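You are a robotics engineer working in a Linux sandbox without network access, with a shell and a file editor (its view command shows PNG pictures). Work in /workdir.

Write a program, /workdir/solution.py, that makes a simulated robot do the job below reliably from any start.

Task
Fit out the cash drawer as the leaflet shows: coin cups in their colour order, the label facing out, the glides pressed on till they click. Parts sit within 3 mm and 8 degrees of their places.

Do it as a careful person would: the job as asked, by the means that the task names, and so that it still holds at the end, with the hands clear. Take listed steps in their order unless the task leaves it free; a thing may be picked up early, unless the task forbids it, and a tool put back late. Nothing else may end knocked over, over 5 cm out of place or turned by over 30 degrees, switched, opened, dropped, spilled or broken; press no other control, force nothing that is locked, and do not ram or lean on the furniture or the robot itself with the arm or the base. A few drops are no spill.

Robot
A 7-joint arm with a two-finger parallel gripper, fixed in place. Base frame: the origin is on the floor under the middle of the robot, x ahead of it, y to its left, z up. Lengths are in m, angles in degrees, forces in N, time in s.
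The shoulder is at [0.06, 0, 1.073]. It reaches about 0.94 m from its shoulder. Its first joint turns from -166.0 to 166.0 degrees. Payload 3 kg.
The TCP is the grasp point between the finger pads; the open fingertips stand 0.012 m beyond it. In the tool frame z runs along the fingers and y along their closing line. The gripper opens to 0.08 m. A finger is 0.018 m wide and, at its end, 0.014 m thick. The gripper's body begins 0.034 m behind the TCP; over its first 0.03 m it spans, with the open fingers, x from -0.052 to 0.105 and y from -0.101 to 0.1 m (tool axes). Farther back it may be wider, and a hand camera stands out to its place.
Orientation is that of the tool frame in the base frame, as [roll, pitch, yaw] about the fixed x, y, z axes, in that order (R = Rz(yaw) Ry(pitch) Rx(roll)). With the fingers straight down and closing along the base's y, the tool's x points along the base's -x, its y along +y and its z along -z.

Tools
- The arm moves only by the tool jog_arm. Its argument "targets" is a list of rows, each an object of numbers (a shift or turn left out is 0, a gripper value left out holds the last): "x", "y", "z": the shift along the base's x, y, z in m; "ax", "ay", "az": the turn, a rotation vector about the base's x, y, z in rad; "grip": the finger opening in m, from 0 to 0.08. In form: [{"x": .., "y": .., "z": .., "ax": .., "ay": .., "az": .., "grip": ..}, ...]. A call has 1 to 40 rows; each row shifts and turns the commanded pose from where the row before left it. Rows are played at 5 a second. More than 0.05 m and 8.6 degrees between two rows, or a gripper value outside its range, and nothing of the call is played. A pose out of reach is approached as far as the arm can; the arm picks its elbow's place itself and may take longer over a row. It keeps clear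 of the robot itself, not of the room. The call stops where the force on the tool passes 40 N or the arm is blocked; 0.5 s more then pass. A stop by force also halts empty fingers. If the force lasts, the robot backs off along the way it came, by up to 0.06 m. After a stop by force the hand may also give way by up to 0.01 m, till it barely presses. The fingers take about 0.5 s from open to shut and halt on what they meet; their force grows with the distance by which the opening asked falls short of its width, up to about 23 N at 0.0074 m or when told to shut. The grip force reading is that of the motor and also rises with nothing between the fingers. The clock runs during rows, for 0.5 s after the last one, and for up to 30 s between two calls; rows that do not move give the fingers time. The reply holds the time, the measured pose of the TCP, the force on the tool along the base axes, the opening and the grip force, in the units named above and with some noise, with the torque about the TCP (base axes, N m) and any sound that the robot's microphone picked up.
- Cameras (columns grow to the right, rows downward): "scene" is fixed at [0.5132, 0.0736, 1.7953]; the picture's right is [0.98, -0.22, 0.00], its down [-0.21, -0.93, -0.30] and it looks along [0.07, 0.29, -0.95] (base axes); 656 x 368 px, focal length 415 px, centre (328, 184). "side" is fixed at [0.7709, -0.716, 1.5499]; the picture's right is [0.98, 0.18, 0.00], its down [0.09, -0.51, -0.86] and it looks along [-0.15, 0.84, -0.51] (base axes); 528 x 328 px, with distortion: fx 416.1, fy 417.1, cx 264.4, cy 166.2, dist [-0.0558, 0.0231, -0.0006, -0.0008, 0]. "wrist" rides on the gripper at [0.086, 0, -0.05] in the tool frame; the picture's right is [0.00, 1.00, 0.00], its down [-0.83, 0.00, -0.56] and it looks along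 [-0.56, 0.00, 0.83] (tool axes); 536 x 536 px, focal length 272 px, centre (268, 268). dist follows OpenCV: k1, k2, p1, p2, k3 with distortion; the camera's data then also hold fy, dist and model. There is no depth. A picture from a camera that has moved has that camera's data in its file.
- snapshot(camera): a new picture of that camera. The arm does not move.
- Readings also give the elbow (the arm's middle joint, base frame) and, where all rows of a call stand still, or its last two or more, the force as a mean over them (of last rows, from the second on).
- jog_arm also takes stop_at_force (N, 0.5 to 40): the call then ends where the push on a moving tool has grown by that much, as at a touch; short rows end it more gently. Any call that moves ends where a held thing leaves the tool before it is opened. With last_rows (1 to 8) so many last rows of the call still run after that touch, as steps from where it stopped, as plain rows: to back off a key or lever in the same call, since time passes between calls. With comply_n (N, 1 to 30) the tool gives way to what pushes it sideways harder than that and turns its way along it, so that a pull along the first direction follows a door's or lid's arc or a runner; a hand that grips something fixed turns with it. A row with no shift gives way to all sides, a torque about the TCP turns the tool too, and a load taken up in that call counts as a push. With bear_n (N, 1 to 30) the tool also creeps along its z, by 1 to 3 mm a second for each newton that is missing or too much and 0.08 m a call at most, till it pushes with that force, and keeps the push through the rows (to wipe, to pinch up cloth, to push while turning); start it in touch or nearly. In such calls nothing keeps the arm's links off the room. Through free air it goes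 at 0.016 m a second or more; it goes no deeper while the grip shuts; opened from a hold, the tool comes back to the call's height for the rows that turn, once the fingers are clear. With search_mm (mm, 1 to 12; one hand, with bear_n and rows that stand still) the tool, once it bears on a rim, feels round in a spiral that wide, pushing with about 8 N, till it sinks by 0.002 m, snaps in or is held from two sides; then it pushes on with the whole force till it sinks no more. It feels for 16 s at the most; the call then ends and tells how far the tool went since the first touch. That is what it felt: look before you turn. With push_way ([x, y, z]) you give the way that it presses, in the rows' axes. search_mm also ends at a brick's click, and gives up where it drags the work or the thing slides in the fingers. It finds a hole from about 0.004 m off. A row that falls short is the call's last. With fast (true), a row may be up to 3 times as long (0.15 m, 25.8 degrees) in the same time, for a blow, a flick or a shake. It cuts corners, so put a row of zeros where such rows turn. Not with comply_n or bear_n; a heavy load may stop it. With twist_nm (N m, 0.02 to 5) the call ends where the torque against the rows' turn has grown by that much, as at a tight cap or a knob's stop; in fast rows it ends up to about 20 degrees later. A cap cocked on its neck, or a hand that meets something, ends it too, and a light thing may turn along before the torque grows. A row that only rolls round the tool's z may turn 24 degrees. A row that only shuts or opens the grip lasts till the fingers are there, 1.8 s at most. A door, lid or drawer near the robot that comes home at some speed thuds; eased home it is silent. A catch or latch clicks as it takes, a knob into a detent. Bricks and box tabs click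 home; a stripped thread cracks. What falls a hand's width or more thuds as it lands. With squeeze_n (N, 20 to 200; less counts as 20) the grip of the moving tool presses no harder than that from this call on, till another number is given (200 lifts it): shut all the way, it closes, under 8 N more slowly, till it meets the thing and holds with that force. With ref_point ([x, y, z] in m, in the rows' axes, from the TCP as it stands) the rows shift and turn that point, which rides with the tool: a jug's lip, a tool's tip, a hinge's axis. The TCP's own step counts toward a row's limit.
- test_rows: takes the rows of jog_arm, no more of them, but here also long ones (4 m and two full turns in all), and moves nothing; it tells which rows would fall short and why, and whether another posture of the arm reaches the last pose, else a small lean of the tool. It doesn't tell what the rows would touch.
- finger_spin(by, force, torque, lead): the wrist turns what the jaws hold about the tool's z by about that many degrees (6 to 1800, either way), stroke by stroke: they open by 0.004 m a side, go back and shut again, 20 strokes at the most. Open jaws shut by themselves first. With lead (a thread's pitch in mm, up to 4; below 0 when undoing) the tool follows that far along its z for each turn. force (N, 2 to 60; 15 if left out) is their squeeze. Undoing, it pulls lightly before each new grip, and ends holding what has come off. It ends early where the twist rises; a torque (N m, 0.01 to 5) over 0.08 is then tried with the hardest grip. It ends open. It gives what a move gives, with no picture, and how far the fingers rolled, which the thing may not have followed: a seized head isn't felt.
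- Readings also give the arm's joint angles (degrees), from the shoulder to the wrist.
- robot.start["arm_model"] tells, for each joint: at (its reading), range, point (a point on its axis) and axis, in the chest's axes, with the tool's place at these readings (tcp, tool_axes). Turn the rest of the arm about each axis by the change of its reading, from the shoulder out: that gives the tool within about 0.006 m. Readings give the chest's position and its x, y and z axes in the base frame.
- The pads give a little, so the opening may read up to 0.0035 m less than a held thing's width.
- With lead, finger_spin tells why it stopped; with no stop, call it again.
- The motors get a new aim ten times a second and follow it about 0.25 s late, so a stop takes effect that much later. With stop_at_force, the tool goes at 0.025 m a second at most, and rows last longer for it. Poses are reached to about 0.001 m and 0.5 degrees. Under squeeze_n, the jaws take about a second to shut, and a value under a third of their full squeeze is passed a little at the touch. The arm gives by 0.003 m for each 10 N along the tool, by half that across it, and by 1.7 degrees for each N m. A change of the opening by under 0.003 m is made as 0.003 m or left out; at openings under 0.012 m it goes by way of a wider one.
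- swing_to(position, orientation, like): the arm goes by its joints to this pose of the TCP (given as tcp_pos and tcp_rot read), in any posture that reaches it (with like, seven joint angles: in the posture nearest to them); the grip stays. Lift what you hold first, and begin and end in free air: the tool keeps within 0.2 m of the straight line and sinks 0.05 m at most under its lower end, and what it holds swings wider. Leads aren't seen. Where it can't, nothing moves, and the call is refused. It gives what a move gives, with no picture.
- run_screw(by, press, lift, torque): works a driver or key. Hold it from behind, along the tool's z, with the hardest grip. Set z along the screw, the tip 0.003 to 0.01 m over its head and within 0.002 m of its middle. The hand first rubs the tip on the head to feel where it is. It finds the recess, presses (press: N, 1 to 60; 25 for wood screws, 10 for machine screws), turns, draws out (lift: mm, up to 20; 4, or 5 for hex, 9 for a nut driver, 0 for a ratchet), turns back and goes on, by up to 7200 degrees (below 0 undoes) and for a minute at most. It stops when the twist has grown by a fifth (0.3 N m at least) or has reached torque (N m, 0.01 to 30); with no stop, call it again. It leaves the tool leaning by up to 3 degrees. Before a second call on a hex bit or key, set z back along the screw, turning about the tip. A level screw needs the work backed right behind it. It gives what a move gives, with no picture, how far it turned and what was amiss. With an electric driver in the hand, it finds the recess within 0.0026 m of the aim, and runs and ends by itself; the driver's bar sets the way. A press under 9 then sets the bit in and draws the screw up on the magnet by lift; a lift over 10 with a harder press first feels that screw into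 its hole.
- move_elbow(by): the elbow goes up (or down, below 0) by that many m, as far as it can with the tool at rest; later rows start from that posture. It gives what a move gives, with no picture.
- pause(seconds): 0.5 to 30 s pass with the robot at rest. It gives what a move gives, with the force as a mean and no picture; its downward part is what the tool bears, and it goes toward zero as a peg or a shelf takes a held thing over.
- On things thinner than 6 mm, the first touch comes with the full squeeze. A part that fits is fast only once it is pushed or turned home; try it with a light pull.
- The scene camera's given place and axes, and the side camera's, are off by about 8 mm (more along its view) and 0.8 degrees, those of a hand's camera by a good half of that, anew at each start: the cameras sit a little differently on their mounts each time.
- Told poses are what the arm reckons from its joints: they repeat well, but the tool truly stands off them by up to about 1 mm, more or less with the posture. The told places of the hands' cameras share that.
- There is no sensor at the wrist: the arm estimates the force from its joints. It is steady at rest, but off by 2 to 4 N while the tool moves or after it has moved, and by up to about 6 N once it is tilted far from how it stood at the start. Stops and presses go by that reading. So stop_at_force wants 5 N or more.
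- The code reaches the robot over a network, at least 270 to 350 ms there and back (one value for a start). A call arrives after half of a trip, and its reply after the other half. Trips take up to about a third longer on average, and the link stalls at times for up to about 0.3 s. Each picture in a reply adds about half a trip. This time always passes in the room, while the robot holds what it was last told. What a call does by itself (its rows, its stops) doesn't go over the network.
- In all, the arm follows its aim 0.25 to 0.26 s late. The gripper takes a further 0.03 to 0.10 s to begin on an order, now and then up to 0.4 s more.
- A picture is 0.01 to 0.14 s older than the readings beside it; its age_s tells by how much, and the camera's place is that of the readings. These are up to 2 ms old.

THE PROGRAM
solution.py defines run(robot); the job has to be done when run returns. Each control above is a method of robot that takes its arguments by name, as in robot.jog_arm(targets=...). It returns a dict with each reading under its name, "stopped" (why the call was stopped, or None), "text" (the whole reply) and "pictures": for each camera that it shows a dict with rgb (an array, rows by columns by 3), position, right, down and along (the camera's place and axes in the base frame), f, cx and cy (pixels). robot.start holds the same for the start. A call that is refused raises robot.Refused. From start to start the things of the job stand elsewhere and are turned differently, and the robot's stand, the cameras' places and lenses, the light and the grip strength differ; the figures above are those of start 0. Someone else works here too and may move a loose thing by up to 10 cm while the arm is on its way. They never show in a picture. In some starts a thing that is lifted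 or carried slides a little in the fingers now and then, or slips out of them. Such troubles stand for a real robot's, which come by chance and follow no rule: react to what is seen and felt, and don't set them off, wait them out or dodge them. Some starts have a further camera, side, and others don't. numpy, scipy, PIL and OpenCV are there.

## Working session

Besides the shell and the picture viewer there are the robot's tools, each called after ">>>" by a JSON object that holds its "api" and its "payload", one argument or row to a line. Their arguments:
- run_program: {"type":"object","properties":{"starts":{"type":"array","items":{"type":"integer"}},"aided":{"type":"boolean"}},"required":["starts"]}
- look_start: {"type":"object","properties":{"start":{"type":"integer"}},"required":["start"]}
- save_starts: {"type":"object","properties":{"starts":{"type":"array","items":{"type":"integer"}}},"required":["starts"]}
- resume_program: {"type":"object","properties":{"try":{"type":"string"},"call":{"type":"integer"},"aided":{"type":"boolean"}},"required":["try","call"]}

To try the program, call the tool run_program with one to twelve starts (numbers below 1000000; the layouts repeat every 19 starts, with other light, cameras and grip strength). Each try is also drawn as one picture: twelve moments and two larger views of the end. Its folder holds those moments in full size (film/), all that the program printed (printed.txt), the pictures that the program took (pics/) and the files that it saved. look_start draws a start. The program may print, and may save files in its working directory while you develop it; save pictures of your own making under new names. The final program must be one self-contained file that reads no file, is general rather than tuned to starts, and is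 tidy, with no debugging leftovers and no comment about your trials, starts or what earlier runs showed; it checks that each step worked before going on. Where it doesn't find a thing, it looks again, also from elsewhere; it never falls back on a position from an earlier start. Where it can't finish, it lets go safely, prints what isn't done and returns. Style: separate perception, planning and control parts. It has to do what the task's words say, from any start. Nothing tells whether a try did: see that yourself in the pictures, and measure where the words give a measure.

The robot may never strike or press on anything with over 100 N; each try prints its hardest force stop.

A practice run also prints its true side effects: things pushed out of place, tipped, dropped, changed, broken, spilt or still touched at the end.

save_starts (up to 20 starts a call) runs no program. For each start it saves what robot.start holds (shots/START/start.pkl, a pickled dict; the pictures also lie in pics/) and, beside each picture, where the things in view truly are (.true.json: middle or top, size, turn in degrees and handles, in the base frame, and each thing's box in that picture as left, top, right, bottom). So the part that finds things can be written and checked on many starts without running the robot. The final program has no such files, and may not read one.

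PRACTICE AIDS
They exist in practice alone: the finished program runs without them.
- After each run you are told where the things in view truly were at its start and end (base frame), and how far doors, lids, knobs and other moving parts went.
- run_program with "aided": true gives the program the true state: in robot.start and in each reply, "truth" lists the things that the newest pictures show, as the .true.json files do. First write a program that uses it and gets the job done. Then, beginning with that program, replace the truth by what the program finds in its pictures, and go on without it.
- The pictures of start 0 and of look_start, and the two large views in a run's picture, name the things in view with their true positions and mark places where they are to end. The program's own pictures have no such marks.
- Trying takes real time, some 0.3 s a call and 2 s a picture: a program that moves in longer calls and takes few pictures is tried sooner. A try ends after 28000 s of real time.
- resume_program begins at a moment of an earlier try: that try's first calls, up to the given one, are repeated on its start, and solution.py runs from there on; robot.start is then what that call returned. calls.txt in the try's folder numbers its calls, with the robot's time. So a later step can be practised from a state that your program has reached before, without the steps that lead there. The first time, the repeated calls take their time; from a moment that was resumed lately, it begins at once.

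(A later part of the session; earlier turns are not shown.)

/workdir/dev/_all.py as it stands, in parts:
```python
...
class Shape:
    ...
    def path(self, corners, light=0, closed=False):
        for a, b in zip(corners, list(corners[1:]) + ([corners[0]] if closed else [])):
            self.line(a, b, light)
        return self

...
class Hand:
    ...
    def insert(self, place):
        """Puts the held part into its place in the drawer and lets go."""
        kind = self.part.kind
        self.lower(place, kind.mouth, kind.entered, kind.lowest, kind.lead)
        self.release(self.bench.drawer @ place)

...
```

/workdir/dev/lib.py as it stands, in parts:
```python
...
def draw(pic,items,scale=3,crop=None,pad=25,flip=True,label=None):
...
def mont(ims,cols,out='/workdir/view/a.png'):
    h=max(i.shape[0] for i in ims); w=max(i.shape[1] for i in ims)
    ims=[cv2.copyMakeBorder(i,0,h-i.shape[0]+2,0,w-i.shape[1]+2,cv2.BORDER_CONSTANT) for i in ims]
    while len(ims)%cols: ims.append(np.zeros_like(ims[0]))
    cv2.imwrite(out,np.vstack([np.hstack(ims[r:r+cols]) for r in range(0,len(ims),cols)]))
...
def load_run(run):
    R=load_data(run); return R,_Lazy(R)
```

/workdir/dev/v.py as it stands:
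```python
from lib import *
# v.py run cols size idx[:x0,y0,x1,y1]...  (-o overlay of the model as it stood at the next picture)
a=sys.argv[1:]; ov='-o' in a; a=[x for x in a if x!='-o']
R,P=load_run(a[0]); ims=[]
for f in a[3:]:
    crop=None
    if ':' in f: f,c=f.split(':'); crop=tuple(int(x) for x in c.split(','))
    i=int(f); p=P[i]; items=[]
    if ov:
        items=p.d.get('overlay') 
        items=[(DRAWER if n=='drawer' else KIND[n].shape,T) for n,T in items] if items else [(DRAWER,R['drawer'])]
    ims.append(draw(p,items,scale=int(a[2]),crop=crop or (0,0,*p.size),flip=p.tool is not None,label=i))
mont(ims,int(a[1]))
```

```bash
cd /workdir; cat src/10_geometry.py src/30_pictures.py src/35_search.py
```

```text
# ----------------------------------------------------------------------------
# Geometry helpers.  Lengths are in mm, angles in degrees, poses are 4x4.
# ----------------------------------------------------------------------------

X, Y, Z = np.eye(3)


def pose(position=(0, 0, 0), turn=(0, 0, 0)):
    """A pose from a position and a rotation vector."""
    T = np.eye(4)
    T[:3, :3] = cv2.Rodrigues(np.radians(np.asarray(turn, float)))[0]
    T[:3, 3] = position
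    return T


def upright(x, y, z, yaw=0.0):
    return pose((x, y, z), (0, 0, yaw))


def offset(six):
    return pose(six[:3], six[3:6])


def inverse(T):
    out = np.eye(4)
    out[:3, :3] = T[:3, :3].T
    out[:3, 3] = -T[:3, :3].T @ T[:3, 3]
    return out


def apply(T, points):
    return np.asarray(points, float) @ T[:3, :3].T + T[:3, 3]


def turn_of(R):
    """The rotation vector of a rotation matrix or pose."""
    return Rotation.from_matrix(R[:3, :3]).as_rotvec(degrees=True)


def yaw_of(T):
    return math.degrees(math.atan2(T[1, 0], T[0, 0]))


def tilt_of(T):
    return math.degrees(math.acos(np.clip(T[2, 2], -1, 1)))


def about(pivot, six):
    """A shift and a turn about the pivot."""
    return pose(pivot) @ offset(six) @ pose(-np.asarray(pivot, float))


def levelled(T, pivot=(0, 0, 0)):
    """The upright pose with the same yaw that has the pivot at the same place."""
    return upright(*apply(T, pivot), yaw_of(T)) @ pose(-np.asarray(pivot, float))


def change(a, b):
    """The shift and the rotation vector that lead from pose a to pose b."""
    return np.r_[b[:3, 3] - a[:3, 3], turn_of(b[:3, :3] @ a[:3, :3].T)]


def steps(a, b, length, angle=7.0):
    """Poses on the straight way from a to b, no more than that length and angle apart."""
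    way = change(a, b)
    count = max(1, math.ceil(max(np.linalg.norm(way[:3]) / length, np.linalg.norm(way[3:]) / angle)))
    return [moved(a, way * (i + 1) / count) for i in range(count)]


def moved(T, six):
    """The pose shifted and turned about its own origin, along the base's axes."""
    out = offset(six) @ T
    out[:3, 3] = T[:3, 3] + six[:3]
    return out


def wrap(angle, period=360.0):
    return (angle + period / 2) % period - period / 2


def unit(v):
    v = np.asarray(v, float)
    return v / np.maximum(np.linalg.norm(v, axis=-1, keepdims=True), 1e-12)


def shifted(T, by):
    out = T.copy()
    out[:3, 3] += by
    return out


def grid(*axes):
    """All combinations of the values on the axes, one a row."""
    return np.stack(np.meshgrid(*axes, indexing="ij"), -1).reshape(-1, len(axes)).astype(float)


def span(half, step):
    n = int(round(half / step))
    return np.arange(-n, n + 1) * step


def circle(radius, z, count=24):
    turn = np.radians(np.arange(count) * 360 / count)
    return np.c_[radius * np.cos(turn), radius * np.sin(turn), np.full(count, z)]


def rounded(half_x, half_y, radius, z):
    """The corners of a level rectangle with round corners, anticlockwise."""
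    arcs = apply(upright(0, 0, 0, 11.25), circle(radius / math.cos(math.radians(11.25)), z, 16))
    return arcs + np.sign(arcs) * (half_x - radius, half_y - radius, 0)


class Shape:
    """A rigid thing as a camera sees it: edges, round flanks, and solids that hide them.

    An edge's light is 1 where its left side is the brighter one, -1 where its right side is,
    and 0 where either may be.
    """

    def __init__(self, spacing=2.0):
        self.spacing = spacing
        self.points = np.zeros((0, 3))
        self.tangents = np.zeros((0, 3))
        self.lights = np.zeros(0)
        self.flanks = []
        self.bodies = []
        self.solids = []
        self.corners = []
        self.margin = 0.7

    def _add(self, points, tangents, light):
        self.lights = np.r_[self.lights, np.full(len(points), light)]
        self.points = np.vstack([self.points, points])
        self.tangents = np.vstack([self.tangents, unit(tangents)])
        return self

    def _stations(self, length):
        n = max(2, int(length / self.spacing))
        return (np.arange(n)[:, None] + 0.5) / n

    def line(self, a, b, light=0):
        a, b = np.array(a, float), np.array(b, float)
        s = self._stations(np.linalg.norm(b - a))
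        return self._add(a + s * (b - a), np.tile(b - a, (len(s), 1)), light)

    def path(self, corners, light=0, closed=False):
        for a, b in zip(corners, list(corners[1:]) + ([corners[0]] if closed else [])):
            self.line(a, b, light)
        return self

    def ring(self, centre, radius, light=0, axes=(X, Y), arc=(0, 360)):
        n = max(int(abs(arc[1] - arc[0]) / 24), int(np.radians(abs(arc[1] - arc[0])) * radius / self.spacing))
        a = np.radians(arc[0] + (arc[1] - arc[0]) * (np.arange(n)[:, None] + 0.5) / n)
        return self._add(centre + radius * (np.cos(a) * axes[0] + np.sin(a) * axes[1]),
                         np.cos(a) * axes[1] - np.sin(a) * axes[0], light)

    def flank(self, a, b, radius, light=0, radius_b=None):
        """The two outlines of a cylinder or cone from a to b; light is 1 if it is brighter than the ground."""
        self.flanks.append((np.array(a, float), np.array(b, float), radius, radius_b or radius, light))
        return self

    def hull(self, corners):
        self.solids.append(np.unique(ConvexHull(corners).equations.round(6), axis=0))
        self.corners.append(np.asarray(corners, float))
        return self

    def body(self, corners, light=0):
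        """A convex solid that shows by its silhouette; light is 1 if it is brighter than the ground."""
        self.bodies.append((np.asarray(corners, float), light))
        return self.hull(corners)

    def block(self, low, high):
        return self.hull(grid(*zip(low, high)))

    def rod(self, a, b, radius):
        a, b = np.array(a, float), np.array(b, float)
        side = np.linalg.svd((b - a)[None])[2][1:]
        rim = circle(radius, 0, 12)[:, :2] @ side
        return self.hull(np.vstack([a + rim, b + rim]))

    def box(self, low, high):
        """A solid block with all its edges."""
        corners = grid(*zip(low, high))
        for i, j in itertools.combinations(range(8), 2):
            if np.count_nonzero(corners[i] != corners[j]) == 1:
                self.line(corners[i], corners[j])
        return self.block(low, high)

    def hides(self, points, eye, margin=-0.3):
        """Which points have one of the solids, grown by margin, between them and the eye."""
        hidden = np.zeros(len(points), bool)
        for planes in self.solids:
            at_point = points @ planes[:, :3].T + planes[:, 3] - margin
            at_eye = planes[:, :3] @ eye + planes[:, 3] - margin
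            cross = at_point / np.where(at_point == at_eye, 1e-9, at_point - at_eye)
            enter = np.where(at_point > 0, np.where(at_eye > 0, 2, cross), 0).max(1)
            leave = np.where((at_point <= 0) & (at_eye > 0), cross, 1).min(1)
            hidden |= enter < leave
        return hidden

    def distance(self, points):
        """About how far the nearest of the points is from the solids; below zero inside them."""
        return min((points @ planes[:, :3].T + planes[:, 3]).max(1).min() for planes in self.solids)

    def outline(self, eye):
        """Points, tangents and lights of all that shows from the eye."""
        points, tangents, lights = [self.points], [self.tangents], [self.lights]
        for a, b, ra, rb, light in self.flanks:
            axis = unit(b - a)
            across = (eye - a) - axis * ((eye - a) @ axis)
            cos = max(ra, rb) / max(np.linalg.norm(across), 1e-6)
            s = self._stations(np.linalg.norm(b - a))
            for side in (-1, 1) if cos < 0.8 else ():
                out = cos * unit(across) + side * math.sqrt(1 - cos ** 2) * np.cross(axis, unit(across))
                start, run = a + ra * out, b - a + (rb - ra) * out
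                points.append(start + s * run)
                tangents.append(np.tile(unit(run), (len(s), 1)))
                lights.append(np.full(len(s), side * light))
        for corners, light in self.bodies:
            ahead = unit(corners.mean(0) - eye)
            right = np.linalg.svd(ahead[None])[2][1]
            local = (corners - eye) @ np.c_[right, np.cross(right, ahead), ahead]
            rim = corners[cv2.convexHull((local[:, :2] / local[:, 2:]).astype(np.float32), returnPoints=False)[:, 0]]
            runs = np.roll(rim, -1, 0) - rim
            ends = np.cumsum(np.linalg.norm(runs, axis=1))
            s = self._stations(ends[-1])[:, 0] * ends[-1]
            side = np.searchsorted(ends, s)
            points.append(rim[side] + runs[side] - (ends[side] - s)[:, None] * unit(runs[side]))
            tangents.append(unit(runs[side]))
            lights.append(np.full(len(s), light))
        points, tangents, lights = np.vstack(points), np.vstack(tangents), np.concatenate(lights)
        shown = ~self.hides(points, eye)
        return points[shown], tangents[shown], lights[shown]
# ----------------------------------------------------------------------------
# Perception: pictures, and fitting shapes to their edges
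# ----------------------------------------------------------------------------

GAMMA = 2.2


class Picture:
    """A camera picture with its pose and, for the hand camera, the hand that shows in it."""

    def __init__(self, data, tool=None, opening=None):
        self.rgb = np.asarray(data["rgb"])
        self.size = np.array(self.rgb.shape[1::-1])
        u, _, vt = np.linalg.svd(np.c_[data["right"], data["down"], data["along"]])
        self.told = np.eye(4)
        self.told[:3, :3] = u @ vt
        self.told[:3, 3] = 1000 * np.asarray(data["position"])
        self.camera = self.told
        self.focal = np.array([data["f"], data.get("fy", data["f"])])
        self.centre = np.array([data["cx"], data["cy"]]) - 0.5
        self.distortion = data.get("dist")
        self.tool, self.opening = tool, opening
        self.blockers = [] if tool is None else [(finger_shape(opening), tool)]
        self.tone = np.sqrt(self.rgb.astype(np.float32) + 8) * 16
        self.linear = (self.rgb.astype(np.float32) + 8) ** GAMMA
        self._gradients = {}

    def mounted(self, correction):
        """Applies the correction of the camera's mount."""
        self.camera = self.told @ correction
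        return self

    @property
    def eye(self):
        return self.camera[:3, 3]

    def pixels(self, local):
        """Pixels of points given in the camera's frame."""
        n = local[..., :2] / np.maximum(local[..., 2:], 1e-3)
        if self.distortion is not None:
            r2 = np.minimum((n ** 2).sum(-1, keepdims=True), 1.5)
            n = n * (1 + self.distortion[0] * r2 + self.distortion[1] * r2 ** 2)
        return n * self.focal + self.centre

    def project(self, points):
        return self.pixels(apply(inverse(self.camera), points))

    def rays(self, pixels):
        n = (np.asarray(pixels, float) - self.centre) / self.focal
        return np.concatenate([n, np.ones_like(n[..., :1])], -1) @ self.camera[:3, :3].T

    def on_level(self, pixels, z):
        """Where the rays through the pixels meet the level z."""
        rays = self.rays(pixels)
        return self.eye + rays * (z - self.eye[2]) / np.minimum(rays[..., 2:], -1e-6)

    def inside(self, pixels, border=5):
        return ((pixels > border) & (pixels < self.size - 1 - border)).all(-1)

    def shows(self, points, others=()):
        """Which points lie in the picture with neither the hand nor the other things before them."""
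        shown = self.inside(self.project(points))
        for shape, T in itertools.chain(self.blockers, others):
            back = inverse(T)
            shown[shown] = ~shape.hides(apply(back, points[shown]), apply(back, self.eye), shape.margin)
        return shown

    def colours(self, points):
        """The colours at points of the base frame."""
        px = self.project(points).astype(np.float32).reshape(-1, points.shape[-2], 2)
        return cv2.remap(self.rgb, px, None, cv2.INTER_LINEAR).reshape(points.shape).astype(np.float32)

    def gradients(self, blur):
        """Products of the colour gradients (xx, xy, yy), and the gradient of brightness."""
        if blur not in self._gradients:
            smooth = cv2.GaussianBlur(self.tone, (0, 0), blur)
            gx, gy = (cv2.Sobel(smooth, cv2.CV_32F, *d) / 8 for d in ((1, 0), (0, 1)))
            self._gradients[blur] = (np.dstack([(a * b).mean(2) for a, b in ((gx, gx), (gx, gy), (gy, gy))]),
                                     np.dstack([gx.mean(2), gy.mean(2)]))
        return self._gradients[blur]

    def contrast(self, pixels, normals, lights, blur):
        """From 0 to 1: how clearly an edge with these normals and lights passes through the pixels."""
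        px = pixels.astype(np.float32).reshape(-1, pixels.shape[-2], 2)
        g, slope = (cv2.remap(m, px, None, cv2.INTER_LINEAR).reshape(pixels.shape[:-1] + (-1,))
                    for m in self.gradients(blur))
        nx, ny = normals[..., 0], normals[..., 1]
        across = g[..., 0] * nx * nx + 2 * g[..., 1] * nx * ny + g[..., 2] * ny * ny
        clear = np.sqrt(np.maximum(across - 2 * (g[..., 0] + g[..., 2] - across), 0))
        clear = np.where(lights * (slope[..., 0] * nx + slope[..., 1] * ny) < 0, 0.1 * clear, clear)
        return clear / (clear + 6.0 / (0.8 + blur))

    def edges_near(self, pixels, normals, lights, reach):
        """For each pixel, the distance along its normal to the edge that stands out, and its strength."""
        taps = span(reach + 1.5, 0.5)
        along = normals[:, ::-1] * (1, -1)
        px = (pixels[:, None, None] + taps[:, None, None] * normals[:, None, None]
              + span(2, 1)[:, None] * along[:, None, None])
        samples = cv2.remap(self.linear, px.astype(np.float32).reshape(len(px), -1, 2), None,
                            cv2.INTER_CUBIC, borderMode=cv2.BORDER_REPLICATE)
        profile = samples.reshape(len(px), len(taps), -1, 3).mean(2)
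        rise = (profile[:, 4:] - profile[:, :-4] + profile[:, 3:-1] - profile[:, 1:-3]) / 3
        slope, taps = np.sqrt((rise ** 2).mean(2)), taps[3:-3]
        left, mid, right = slope[:, :-2], slope[:, 1:-1], slope[:, 2:]
        level = np.maximum(profile[:, 3:-3].mean(2), 1.0)
        merit = np.where((mid >= left) & (mid > right), mid, 0) * 8 / GAMMA * level ** (0.5 / GAMMA - 1)
        merit[lights[:, None] * rise[:, 1:-1].sum(2) < 0] = 0
        best = (np.sqrt(merit) * np.exp(-0.5 * (taps / (0.8 * reach)) ** 2)).argmax(1)
        left, mid, right, merit = (a[np.arange(len(px)), best] for a in (left, mid, right, merit))
        fine = 0.25 * (left - right) / np.minimum(left - 2 * mid + right, -1e-6)
        return taps[best] + np.clip(fine, -0.25, 0.25), merit


class Sighting:
    """The part of a shape's outline that shows in a picture when the shape stands at a pose."""

    def __init__(self, picture, shape, T, others=()):
        self.picture = picture
        points, tangents, lights = shape.outline(apply(inverse(T), picture.eye))
        self.total = len(points)
        shown = picture.shows(apply(T, points), others)
        self.points, self.tangents, self.lights = points[shown], tangents[shown], lights[shown]

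    def image(self, T):
        """Pixels and their normals for a pose, or for a stack of poses, in the base frame."""
        local = inverse(self.picture.camera) @ T
        R, t = np.swapaxes(local[..., :3, :3], -1, -2), local[..., None, :3, 3]
        pixels = self.picture.pixels(self.points @ R + t)
        run = self.picture.pixels((self.points + 0.1 * self.tangents) @ R + t) - pixels
        return pixels, unit(run[..., ::-1] * (1, -1))

    def scores(self, poses, blur):
        """Mean edge contrast along the outline for each pose."""
        if len(self.points) == 0:
            return np.zeros(len(poses))
        chunks = np.array_split(poses, 1 + len(poses) * len(self.points) // 200000)
        return np.concatenate([self.picture.contrast(*self.image(c), self.lights, blur).mean(1) for c in chunks])

    def match(self, T, reach):
        """Pairs the outline with the nearest edges of the picture."""
        self.pixels, self.normals = self.image(T)
        self.distance, self.strength = np.zeros(0), np.zeros(0)
        if len(self.points):
            self.distance, self.strength = self.picture.edges_near(self.pixels, self.normals, self.lights, reach)
        self.weight = np.clip((self.strength - 1.0) / 4.0, 0, 1)
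        return self

    def misfit(self, T):
        pixels = self.picture.pixels(apply(inverse(self.picture.camera) @ T, self.points))
        return ((pixels - self.pixels) * self.normals).sum(1) - self.distance


class Fit:
    """What a fit found: its parameters, their covariance, and how much of the outline lay on edges."""

    def __init__(self, x, covariance, good):
        self.x, self.covariance = x, covariance
        self.count, self.support = int(good.sum()), good.sum() / max(len(good), 1)
        self.merit = self.support ** 2 * self.count


def fit_edges(views, placement, prior, start=None, reaches=(4, 2.5, 2)):
    """Finds the parameters that lay shapes on the pictures' edges.

    views are (picture, shape, hiding things); placement(x) gives one pose for each of them;
    prior is the spread that each parameter is expected to have about zero.
    """
    prior = np.asarray(prior, float)
    x = np.zeros(len(prior)) if start is None else np.array(start, float)
    for reach in reaches:
        seen = [Sighting(p, shape, T, others).match(T, reach)
                for (p, shape, others), T in zip(views, placement(x))]

        def misfit(at):
            return np.concatenate([s.misfit(T) for s, T in zip(seen, placement(at))])

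        trust = np.concatenate([s.weight for s in seen])
        error = misfit(x)
        J = np.stack([(misfit(x + 0.01 * e) - error) / 0.01 for e in np.eye(len(x))], 1)
        step = np.zeros(len(x))
        for scale in np.geomspace(reach / 2, reach / 4, 8):
            w = 2.0 * trust / (1 + ((error + J @ step) / scale) ** 2) ** 2
            H = J.T @ (J * w[:, None]) + np.diag(prior ** -2)
            step = -np.linalg.solve(H, J.T @ (w * error) + x / prior ** 2)
        x, error = x + step, error + J @ step
    return Fit(x, np.linalg.inv(H), (abs(error) < 1.0) & (trust > 0.2))
def sweep(pictures, shape, frame, region, levels, yaws, cell, blur, count=6, others=(), apart=(12, 12)):
    """The likeliest upright poses of a shape in a region (x0, x1, y0, y1) of a frame, by its edges.

    Gives (evidence, pose) pairs, the best first, that lie this far apart along the shape's x or y.
    """
    pad = int(np.linalg.norm(np.vstack(shape.corners)[:, :2], axis=1).max() / cell) + 3
    xs, ys = (low + cell * np.arange(-pad, int((high - low) / cell) + 1 + pad) for low, high in (region[:2], region[2:]))
    nx, ny, ground = len(xs) - 2 * pad, len(ys) - 2 * pad, grid(xs, ys, [0]).reshape(len(xs), len(ys), 3)
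    storey = max(cell, 3.0)

    @functools.cache
    def layer(picture, height):
        points = apply(frame, ground + height * storey * Z)
        shown = picture.shows(points[::2, ::2].reshape(-1, 3), others).reshape(points[::2, ::2].shape[:2])
        pixels = picture.project(points)
        runs = [(picture.project(points + 0.1 * axis) - pixels).astype(np.float32) for axis in frame[:3, :3].T]
        return pixels, runs, shown.repeat(2, 0).repeat(2, 1)[:len(xs), :len(ys)]

    @functools.cache
    def response(picture, height, heading, light):
        pixels, runs, shown = layer(picture, height)
        run = runs[2] if heading is None else math.cos(heading) * runs[0] + math.sin(heading) * runs[1]
        return np.where(shown, picture.contrast(pixels, unit(run[..., ::-1] * (1, -1)), light, blur) - 0.25, 0).astype(np.float32)

    best, choice = np.full((nx, ny), -np.inf), np.zeros((nx, ny, 2))
    for yaw in yaws:
        turn = upright(0, 0, 0, yaw)
        middle = frame @ upright(np.mean(region[:2]), np.mean(region[2:]), np.mean(levels), yaw)
        marks = []
        for picture in pictures:
            points, tangents, lights = shape.outline(apply(inverse(middle), picture.eye))
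            pick = np.unique(np.linspace(0, len(points) - 1, 90).astype(int))
            for point, tangent, light in zip(apply(turn, points[pick]), apply(turn, tangents[pick]), lights[pick]):
                half, step = divmod(round(math.atan2(tangent[1], tangent[0]) * 8 / math.pi), 8)
                heading, sense = (None, np.sign(tangent[2])) if abs(tangent[2]) > 0.7 else (step * math.pi / 8, (-1) ** half)
                marks.append((picture, point[2], heading, light * sense, *(pad + np.round(point[:2] / cell).astype(int))))
        for level in levels:
            total = np.zeros((nx, ny), np.float32)
            for picture, z, heading, light, i, j in marks:
                total += response(picture, round((level + z) / storey), heading, light)[i:i + nx, j:j + ny]
            total *= len(pictures) / len(marks)
            choice[total > best] = level, yaw
            best = np.maximum(best, total)
    found, places = [], ground[pad:pad + nx, pad:pad + ny]
    while len(found) < count and best.max() > 0:
        i, j = np.unravel_index(best.argmax(), best.shape)
        T = upright(*places[i, j, :2], *choice[i, j])
        found.append((best[i, j], frame @ T))
        best[(abs(apply(inverse(T), places)[..., :2]) < apart).all(-1)] = 0
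    return found


def settle(pictures, shape, T, prior, others=(), reaches=(4, 2.5, 2), pivot=(0, 0, 0)):
    """Refines a shape's pose; prior is its spread along and about the shape's own axes. Gives the pose and the fit."""
    def placement(x):
        return [T @ about(pivot, x)] * len(pictures)

    fit = fit_edges([(picture, shape, others) for picture in pictures], placement, np.maximum(prior, 1e-3), reaches=reaches)
    return placement(fit.x)[0], fit
```

```bash
cd /workdir; for r in runs/0{19,24,27,30}_*; do awk -v r=${r#runs/} '/TAKEN/{k=$2" "$3; n=0} /^\[/{n++} /left the tool/{sub(/F \[.*op/,""); print r,k,"call+" n,$0}' $r/log.txt; done | sed 's/  */ /g; s/the held thing left the tool.*//' | cut -c1-150; python dev/v.py 029_start51 3 430 25 26 27 29 30 31
```

```text
019_start15 note weight call+1 [146] jog_arm 29 [ 303.25 -169.74 68.51] ped in row 1: 
019_start15 lock None call+1 [390] jog_arm 9 [ 99.23 -146.86 133.11] ped in row 6: 
024_start16 note weight call+1 [187] jog_arm 19 [302.83 -12.98 113.23] ped in row 3: 
024_start17 coin cup call+1 [253] jog_arm 19 [ 168.54 -143.81 121.67] ped in row 7: 
024_start18 note weight call+1 [187] jog_arm 19 [246.38 -4.46 118.86] ped in row 6: 
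027_start42 long divider call+1 [51] jog_arm 21 [ -1.09 -47.32 110.85] ped in row 21: 
030_start60 coin cup call+1 [245] jog_arm 18 [ 216.24 -164.4 119.25] ped in row 3: 
030_start60 coin cup call+1 [276] jog_arm 18 [ 210.58 -161.15 122.55] ped in row 4: 
030_start60 lock brass call+1 [372] jog_arm 9 [ 109.06 -189.06 131.55] ped in row 4: 
030_start61 glide white call+1 [629] jog_arm 32 [-295.12 49.98 104.96] ped in row 8: 
030_start62 note weight call+1 [170] jog_arm 24 [275.28 -79.19 118.76] ped in row 5: 
030_start63 cross divider call+1 [123] jog_arm 23 [-195.67 -60.77 115.92] ped in row 9: 
```

View /workdir/view/a.png

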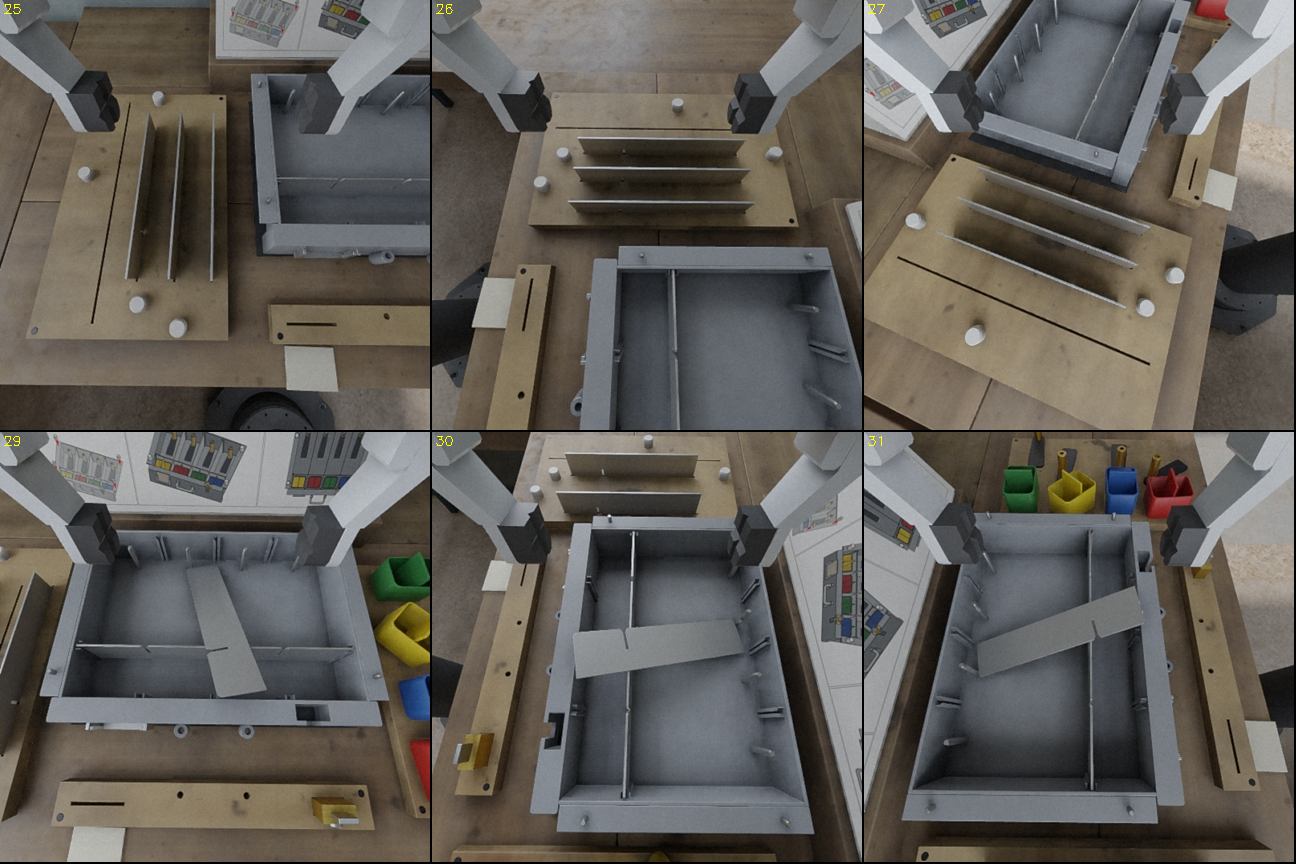

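```bash
cd /workdir; cat dev/lib.py dev/q10.py dev/q19.py; python -c "import cv2; print(cv2.__version__, cv2.createLineSegmentDetector())"; cat src/45_colours.py | head -60
```

```text
import glob, pickle, sys, os
_src=''.join(open(f).read()+'\n\n' for f in sorted(glob.glob('/workdir/src/[0-9]*.py')))
open('/workdir/dev/_all.py','w').write(_src)
exec(compile(_src,'/workdir/dev/_all.py','exec'))
KIND={k.name:k for k in KINDS}
np.set_printoptions(suppress=True,linewidth=200,precision=2)
def tool_of(p):
    T=np.eye(4); T[:3,:3]=Rotation.from_euler('xyz',p['rot'],degrees=True).as_matrix(); T[:3,3]=1000*np.array(p['tcp']); return T
def load_shots(run):
    out=[]
    for p in pickle.load(open(run+'/shots.pkl','rb')):
        q=Picture(p,tool_of(p),p['opening']*1000); q.name=p['name']; q.O=p['O']*1000; q.truth=p.get('truth'); out.append(q)
    return out
def draw(pic,items,scale=3,crop=None,pad=25,flip=True,label=None):
    px=[]
    for it in items:
        s=Sighting(pic,*it); px.append(s.image(it[1])[0])
    if crop is None:
        a=np.vstack(px+[np.zeros((0,2))]); crop=(0,0,*pic.size) if len(a)==0 else (*np.maximum(a.min(0)-pad,0).astype(int),*np.minimum(a.max(0)+pad,pic.size).astype(int))
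    if scale>20: scale=scale/max(crop[2]-crop[0],crop[3]-crop[1])
    im=cv2.resize(pic.rgb[crop[1]:crop[3],crop[0]:crop[2],::-1],None,fx=scale,fy=scale,interpolation=cv2.INTER_CUBIC)
    for a,c in zip(px,itertools.cycle([(0,0,255),(0,255,0),(255,0,255),(255,255,0)])):
        for q in (a-crop[:2]+.5)*scale-.5: cv2.circle(im,tuple((q*16).round().astype(int)),13,c,-1,cv2.LINE_AA,4)
    if flip: im=np.ascontiguousarray(im[::-1,::-1])
    if label is not None: cv2.putText(im,str(label),(3,13),0,.45,(0,255,255),1)
    return im
def mont(ims,cols,out='/workdir/view/a.png'):
    h=max(i.shape[0] for i in ims); w=max(i.shape[1] for i in ims)
    ims=[cv2.copyMakeBorder(i,0,h-i.shape[0]+2,0,w-i.shape[1]+2,cv2.BORDER_CONSTANT) for i in ims]
    while len(ims)%cols: ims.append(np.zeros_like(ims[0]))
    cv2.imwrite(out,np.vstack([np.hstack(ims[r:r+cols]) for r in range(0,len(ims),cols)]))
def parametric(build,P,views,prior=2.0,reaches=(5,3,2,2),quiet=False,free=None,mount=None):
    """offline: fit named dimensions. build(dict)->Shape; views: (picture,T or func(P)->T,others).
    free=(mm,deg): per-view camera errors kept in picture.err; mount: dict with 'M' refined too"""
    from scipy.spatial import cKDTree
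    names=list(P); x0=np.array([P[k] for k in names],float); x=x0.copy(); n=len(x); nv=len(views)
    for p,_,_ in views:
        if not hasattr(p,'err'): p.err=np.zeros(6)
    for reach in reaches:
        if mount is not None:
            for p,_,_ in views: p.camera=p.told@mount['M']@offset(p.err)
        def outl(xx):
            d=dict(zip(names,xx)); return build(type('g',(),d)),d
        sh,d=outl(x); seen=[]; Ts=[]
        for p,T,o in views:
            TT=T(d) if callable(T) else T; Ts.append(TT); seen.append(Sighting(p,sh,TT,o).match(TT,reach))
        err=np.concatenate([-s.distance for s in seen]); tr=np.concatenate([s.weight for s in seen]); J=[]
        for e in np.eye(n):
            sh2,d2=outl(x+1e-3*e); col=[]; sh2.solids=[]
            for s,(p,T,o) in zip(seen,views):
                TT=T(d2) if callable(T) else T
                if not len(s.points): continue
                pts=sh2.outline(apply(inverse(TT),p.eye))[0]; dd,i=cKDTree(pts).query(s.points)
                col.append(np.where(dd<.02,((p.project(apply(TT,pts[i]))-s.pixels)*s.normals).sum(1)/1e-3,0))
            J.append(np.concatenate(col))
        J=np.array(J).T; pr=np.full(n,prior); cur=x-x0
        if free:
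            B=np.zeros((len(err),6*nv+6)); k=0
            for j,(s,T) in enumerate(zip(seen,Ts)):
                c=s.picture.camera; m=len(s.points)
                for a,e in enumerate(np.eye(6)):
                    B[k:k+m,6*j+a]=B[k:k+m,6*nv+a]=(s.misfit(c@inverse(offset(.01*e))@inverse(c)@T)-s.misfit(T))/.01
                k+=m
            J=np.c_[J,B]; pr=np.r_[pr,np.tile(np.repeat(free,3),nv),np.repeat(mount.get('sd',(3,.3)),3)]; cur=np.r_[cur,np.concatenate([p.err for p,_,_ in views]),np.zeros(6)]
        step=np.zeros(len(pr))
        for sc in np.geomspace(reach/2,reach/3,6):
            w=tr/(1+((err+J@step)/sc)**2)**2; H=J.T@(J*w[:,None])+np.diag(pr**-2.)
            step=-np.linalg.solve(H,J.T@(w*err)+cur/pr**2)
        x=x+step[:n]
        if free:
            for j,(p,_,_) in enumerate(views): p.err=p.err+step[n+6*j:n+6*j+6]
            mount['M']=mount['M']@offset(step[-6:])
    if mount is not None:
        for p,_,_ in views: p.camera=p.told@mount['M']@offset(p.err)
    sd=np.sqrt(np.diag(np.linalg.inv(H)))
    if not quiet: print(' '.join(f'{k}={a:.2f}'+(f'({b:.1f})' if b>.15 else '') for k,a,b in zip(names,x,sd)),'| med',np.median(abs(err[tr>.5])).round(2))
    return dict(zip(names,x))
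@functools.lru_cache(1)
def load_data(run):
    R=pickle.load(open(f'/workdir/runs/{run}/data.pkl','rb'))
    if 'rgb' not in R['shots'][0]:
        for k in range(0,len(R['shots']),50):
            for j,png in enumerate(pickle.load(open(f'/workdir/runs/{run}/rgb{k//50}.pkl','rb'))): R['shots'][k+j]=_Shot(R['shots'][k+j],png=png)
    d=R['shots'][0]; seat=apply(inverse(d['tool']),1000*np.array(d['position']))
    for d in R['shots']:
        if d['camera']=='wrist': d['position']=apply(d['tool'],seat)/1000
    m=pickle.load(open('/workdir/dev/mounts.pkl','rb')).get(run)
    if m:
        R['mount'],R['drawer']=m
        for d in R['shots']:
            if 'mount' in d: d['mount']=m[0]
    return R
class _Shot(dict):
    def __missing__(s,k):
        if k=='rgb': return cv2.imdecode(s['png'],1)
        raise KeyError(k)
class _Lazy:
    def __init__(s,R): s.R=R
    def __len__(s): return len(s.R['shots'])
    def __getitem__(s,i):
        if isinstance(i,slice): return [s[j] for j in range(len(s))[i]]
        d=s.R['shots'][i]; p=Picture(d,d['tool'],d['opening']).mounted(s.R['mount']) if d['camera']=='wrist' else Picture(d)
        p.d=d; return p
def load_run(run):
    R=load_data(run); return R,_Lazy(R)
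from reg import *
import time
def restore(run,i):
    R,P=load_run(run); b,_,_=survey(run); d=R['shots'][i]
    b.parts=[Part(KIND[n],T,None,fitted=f) for n,T,f in d['parts']]
    L=truths(R['shots'][max(0,i-40):i+3])
    for p in b.parts:
        if p.kind is CUP: p.colour=min([t for t in L if 'cup' in t['name']],key=lambda t:np.linalg.norm(1000*np.array(t['centre'])-p.pose[:3,3]))['name'].split()[0]
        elif p.kind.paints: p.colour=p.kind.paints[0]
    b.upset=set(KINDS)
    return R,P,b,Planner(Reach(R['start']),b)
def plan(pl,p):
    D=inverse(pl.bench.drawer); t0=time.time(); s=''
    try:
        if p.fallen:
            g,w,T=pl.righting(p); s=f'w {w} at {g[:3,3].round()} pick {180-tilt_of(p.pose@g):.0f} place {180-tilt_of(T):.0f} left {tilt_of(T@inverse(g)):.0f} at {apply(D,T[:3,3]).round()}'
        else: s='hold' if pl.hold(p,p.pose,None) else 1/0
    except (NoRoom,ZeroDivisionError):
        try: T,w=pl.tug(p); s=f'TUG {apply(D,T[:3,3]).round()} {(w@D[:3,:3].T).round()}'
        except Setback: s='HEMMED'
    return f'{p.kind.name} {apply(D@p.pose,p.kind.middle).round()} tilt {tilt_of(p.pose):.0f}: {s} {time.time()-t0:.1f}s'
if __name__=='__main__':
  for a in sys.argv[1:]:
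    run,i=a.split(':'); i=int(i); R,P,b,pl=restore(run,i); n,T=R['shots'][i]['overlay'][0]
    p=Part(KIND[n],T); b.parts.append(p); print(a,plan(pl,p),flush=True)
from reg import *
import re
def cases(prefix):
    for run in sorted(r for r in os.listdir('/workdir/runs') if r.startswith(prefix)):
        at=None
        for l in open(f'/workdir/runs/{run}/log.txt'):
            if 'DROPPED' in l: at=l[l.index('['):].strip()
            m=re.match(r'CASE (.*) (\d+)',l)
            if m: yield run,m.group(1),int(m.group(2)),at
if __name__=='__main__':
    ims=[]
    for run,name,i,at in cases(sys.argv[1]):
        if not any(w in name for w in sys.argv[2:]): continue
        R,P=load_run(run); D=inverse(R['drawer'])
        L=[t for t in truths(R['shots'][i:i+3]) if name.split()[0] in t['name']]
        print(run[4:],name,i,at,[(apply(D,1000*np.array(t['centre'])).round().astype(int).tolist(),t['tilt']) for t in L if t['tilt']>0 or len(L)==1])
        ims.append(draw(P[i],[],0.7,crop=(0,90,536,536),label=f'{run[9:]} {name} {i}'))
    mont(ims,4)
4.12.0 < cv2.LineSegmentDetector 0x7f3519458c10>
# ----------------------------------------------------------------------------
# Perception: colours, and the leaflet
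# ----------------------------------------------------------------------------

# For each colour: its ranges of hue, saturation and brightness.
PAINTS = {"red": (335, 378, 0.35, 1, 0.03, 2), "yellow": (38, 70, 0.38, 1, 0.03, 2), "green": (80, 170, 0.22, 1, 0.03, 2),
          "blue": (195, 255, 0.28, 1, 0.03, 2), "brass": (33, 52, 0.48, 1, 0.1, 2), "white": (0, 361, 0, 0.22, 0.35, 2),
          "black": (0, 361, 0, 0.3, 0, 0.25)}


def painted(rgb, name, strictness=1.0):
    """Which of the white-balanced pixels have a colour."""
    hsv = cv2.cvtColor((rgb / 255).astype(np.float32).reshape(-1, 1, 3), cv2.COLOR_RGB2HSV).reshape(rgb.shape)
    low, high = np.reshape(PAINTS[name], (3, 2)).T
    if name == "brass":    # where it mirrors the wood it is deeper and redder
        hsv[..., 0] += 6 * ((hsv[..., 1] > 0.75) & (hsv[..., 0] < low[0]))
    hsv[..., 0] = low[0] + (hsv[..., 0] - low[0]) % 360
    return ((hsv >= low * (1, strictness, 1)) & (hsv <= high)).all(-1)


def surface_colours(pictures, T, points, others=()):
    """The colours at those of a thing's points that show in the pictures."""
    points = apply(T, points)
    return np.vstack([p.colours(points)[p.shows(points, others)] for p in pictures])


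def paint_of(pictures, kind, T, others, white):
    """Which of its kind's colours a part's main body shows at this pose, or None."""
    core = kind.middle + grid(*[span(0.3, 0.15)] * 3) * np.ptp(kind.shape.corners[0], axis=0)
    colours = surface_colours(pictures, T, core, others) / white
    share, name = max((painted(colours, name).mean(), name) for name in kind.paints) if len(colours) else (0, None)
    return name if share > 0.3 else None


def outshines_ground(picture, middle):
    """Whether what the picture shows at a glide's middle is whiter than all round it."""
    across = np.linalg.svd((middle - picture.eye)[None])[2][1:]
    inner, outer = (picture.colours(middle + circle(radius, 0)[:, :2] @ across).min(1) for radius in (4.5, 13))
    return np.percentile(inner, 75) > 1.12 * np.percentile(outer, 65)


def bore_is_on_top(pictures, T, others):
    """Whether the pictures show a glide's dark bore at the end that this pose takes for its top."""
    votes = 0.0
    for picture in pictures:
        facing = unit(apply(inverse(T), picture.eye))[2]
        middle, rim = (surface_colours([picture], T, circle(radius, 12 * (facing > 0), 8), others) for radius in (1, 5))
        if abs(facing) > 0.25 and len(middle) and len(rim):
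            votes += facing * (0.75 - np.median(middle) / max(np.median(rim), 1))
    return votes > 0


def barrel_tint(pictures, T, others, white):
    """How colourful the pictures are where a lock at this pose would have its steel barrel."""
    points = apply(BARREL, np.vstack([circle(3.5, 2, 8), circle(3.5, 4, 8)]))
    colours = surface_colours(pictures, T, points, [*others, (Shape().block(*LOCK_BODY), T)]) / white
    return np.median(1 - colours.min(1) / np.maximum(colours.max(1), 1)) if len(colours) else 0.3


def leaflet_patches(picture, drawer, mask):
```

```bash
cd /workdir; python dev/q19.py 029 div >/dev/null; sed -n 60,100p src/45_colours.py; cat dev/reg.py
```

```text
def leaflet_patches(picture, drawer, mask):
    """The largest patches of a mask that lie on the leaflet, as (how far right, centre, area)."""
    mask = cv2.morphologyEx(mask.astype(np.uint8), cv2.MORPH_CLOSE, np.ones((3, 3)))
    _, _, stats, centres = cv2.connectedComponentsWithStats(mask)
    eye, rays, areas = apply(inverse(drawer), picture.eye), picture.rays(centres) @ drawer[:3, :3], stats[:, 4]
    keep = np.flatnonzero(LEAFLET.hides(eye + 1000 * rays, eye) & (areas > 20) & (areas < 3000))
    return [(rays[i, 0] / rays[i, 1], centres[i], areas[i]) for i in keep[np.argsort(-areas[keep])][:7]]


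def read_cup_order(picture, drawer, white):
    """The cups' colours from left to right in the leaflet's drawings of the drawer, or None."""
    smooth = cv2.GaussianBlur(picture.rgb.astype(np.float32), (0, 0), 1.0) / white
    votes = collections.Counter()
    for strictness in (0.7, 1.0, 1.3):
        masks = {name: painted(smooth, name, strictness) & (smooth.max(2) > 20) for name in CUP.paints}
        patches = [[(*patch, name) for patch in leaflet_patches(picture, drawer, mask)] for name, mask in masks.items()]
        for row in itertools.product(*patches):
            _, centres, areas, names = zip(*sorted(row, key=lambda patch: patch[0]))
            gaps = np.diff(centres, axis=0)
            pitch = np.linalg.norm(gaps.mean(0))
            even = np.linalg.norm(gaps - gaps.mean(0), axis=1).max() < 0.25 * pitch
            if even and max(areas) < 2.2 * min(areas) and pitch < 1.9 * math.sqrt(np.mean(areas)):
                votes[names] += sum(areas)
    order, weight = (votes.most_common(1) or [(None, 0)])[0]
    return order if weight > 0.75 * sum(votes.values()) else None


def print_on(pictures, T):
    """How strongly print shows on the front of a label at this pose."""
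    points = apply(T, grid(span(17, 0.7), [-1], np.arange(17, 24)))
    marks = [0.0]
    for picture in pictures:
        if unit(apply(inverse(T), picture.eye))[1] < -0.2 and picture.shows(points).all():
            tone = np.log(picture.colours(points)[:, 1] + 8).reshape(-1, 7)
            marks.append(abs(tone[4:] - tone[:-4]).mean())
    return max(marks)
from lib import *
def truths(shots):
    seen={}
    for d in shots:
        tr=d.get('truth') or []
        L=tr if isinstance(tr,list) else sum([v for v in tr.values() if isinstance(v,list)],[])
        for t in L:
            if isinstance(t,dict) and 'centre' in t: seen[(t['name'],tuple(np.round(t['centre'],2)))]=t
    return list(seen.values())
def survey(run):
    R=load_data(run)
    W=[d for d in R['shots'] if d['camera']=='wrist'][:12]
    P=[Picture(d,d['tool'],d['opening']).mounted(R['mount']) for d in W]
    b=Bench(P[0]); b.drawer=R['drawer']; b.mount=R['mount']; P=P[2:]; b.balance(P[0])
    pics={AHEAD:[P[0],P[1],P[9]],RIGHT:[P[3],P[4]],LEFT:[P[6],P[7]],LEAFLET:[P[5]]}
    return b,pics,truths(W[2:])
def check(b,L):
    out=[f'MISSING {k.name}' for k in KINDS if b.missing(k)]
    for p in b.parts:
        c=p.kind.corners; mid=apply(p.pose,(c.min(0)+c.max(0))/2)
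        M=[t for t in L if p.kind.name.split()[-1] in t['name']]
        if not M: continue
        t=min(M,key=lambda t:np.linalg.norm(1000*np.array(t['centre'])-mid)); e=(mid-1000*np.array(t['centre']))@b.drawer[:3,:3]
        if np.linalg.norm(e)>4 and p.kind is not GLIDE or p.kind is CUP and p.colour not in t['name']: out.append(f'{p.kind.name} {p.colour or ""} {e.round(1)}')
    return out
if __name__=='__main__':
    runs=sys.argv[1:] or [r for r in sorted(os.listdir('/workdir/runs')) if r>='015' and os.path.exists(f'/workdir/runs/{r}/data.pkl') and r[:3]!='018']
    for run in runs:
        b,pics,L=survey(run)
        for k in KINDS: b.search(k,pics[k.store],k.store)
        print(run,len(L),check(b,L),flush=True)
```

View /workdir/view/a.png

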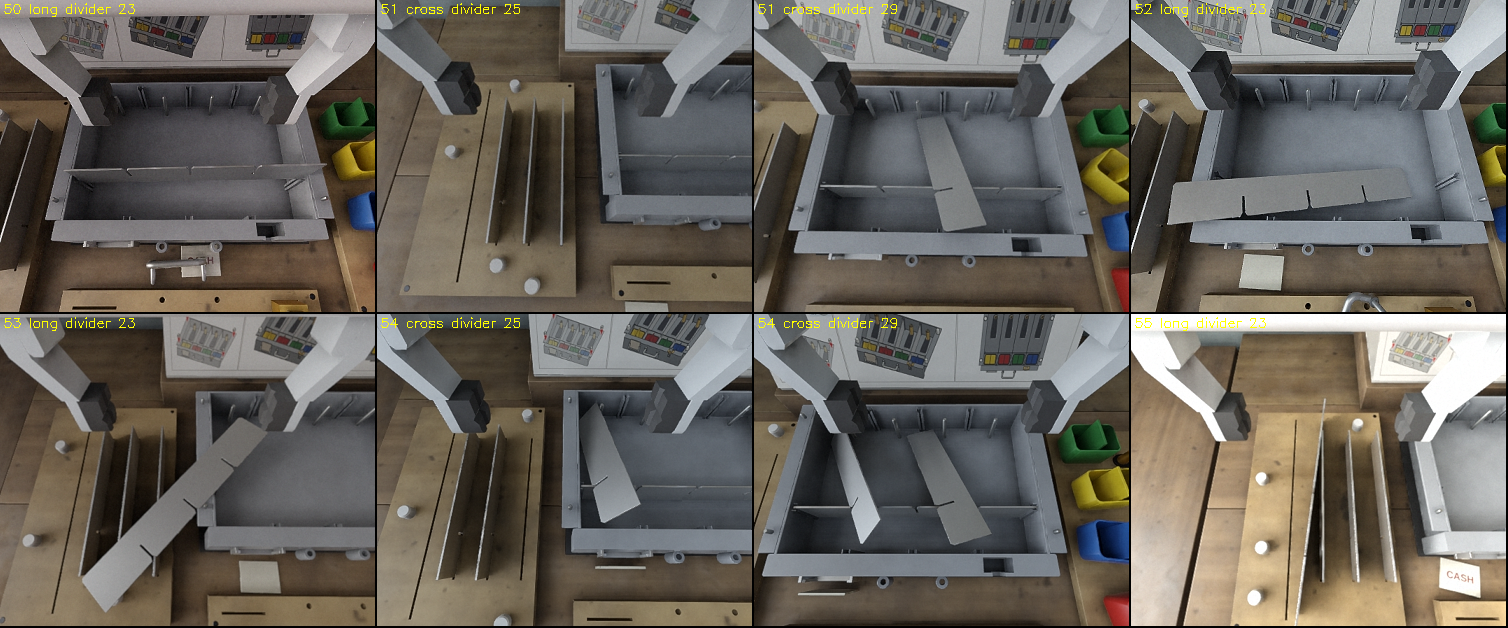

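```bash
cd /workdir; python - <<'P'
import sys; sys.path.insert(0,'dev')
from lib import *
ims=[]
for run,i,c in (('029_start52',23,(40,180,440,330)),('029_start51',29,(150,170,400,380)),('029_start55',23,(430,100,536,220)),('029_start55',15,None)):
    R,P=load_run(run); p=P[i]
    if c: c=(536-c[2],536-c[3],536-c[0],536-c[1])
    ims.append(draw(p,[],scale=640,crop=c or (150,150,400,400),label=run))
mont(ims,2)
P
```

```text
(no output)
```

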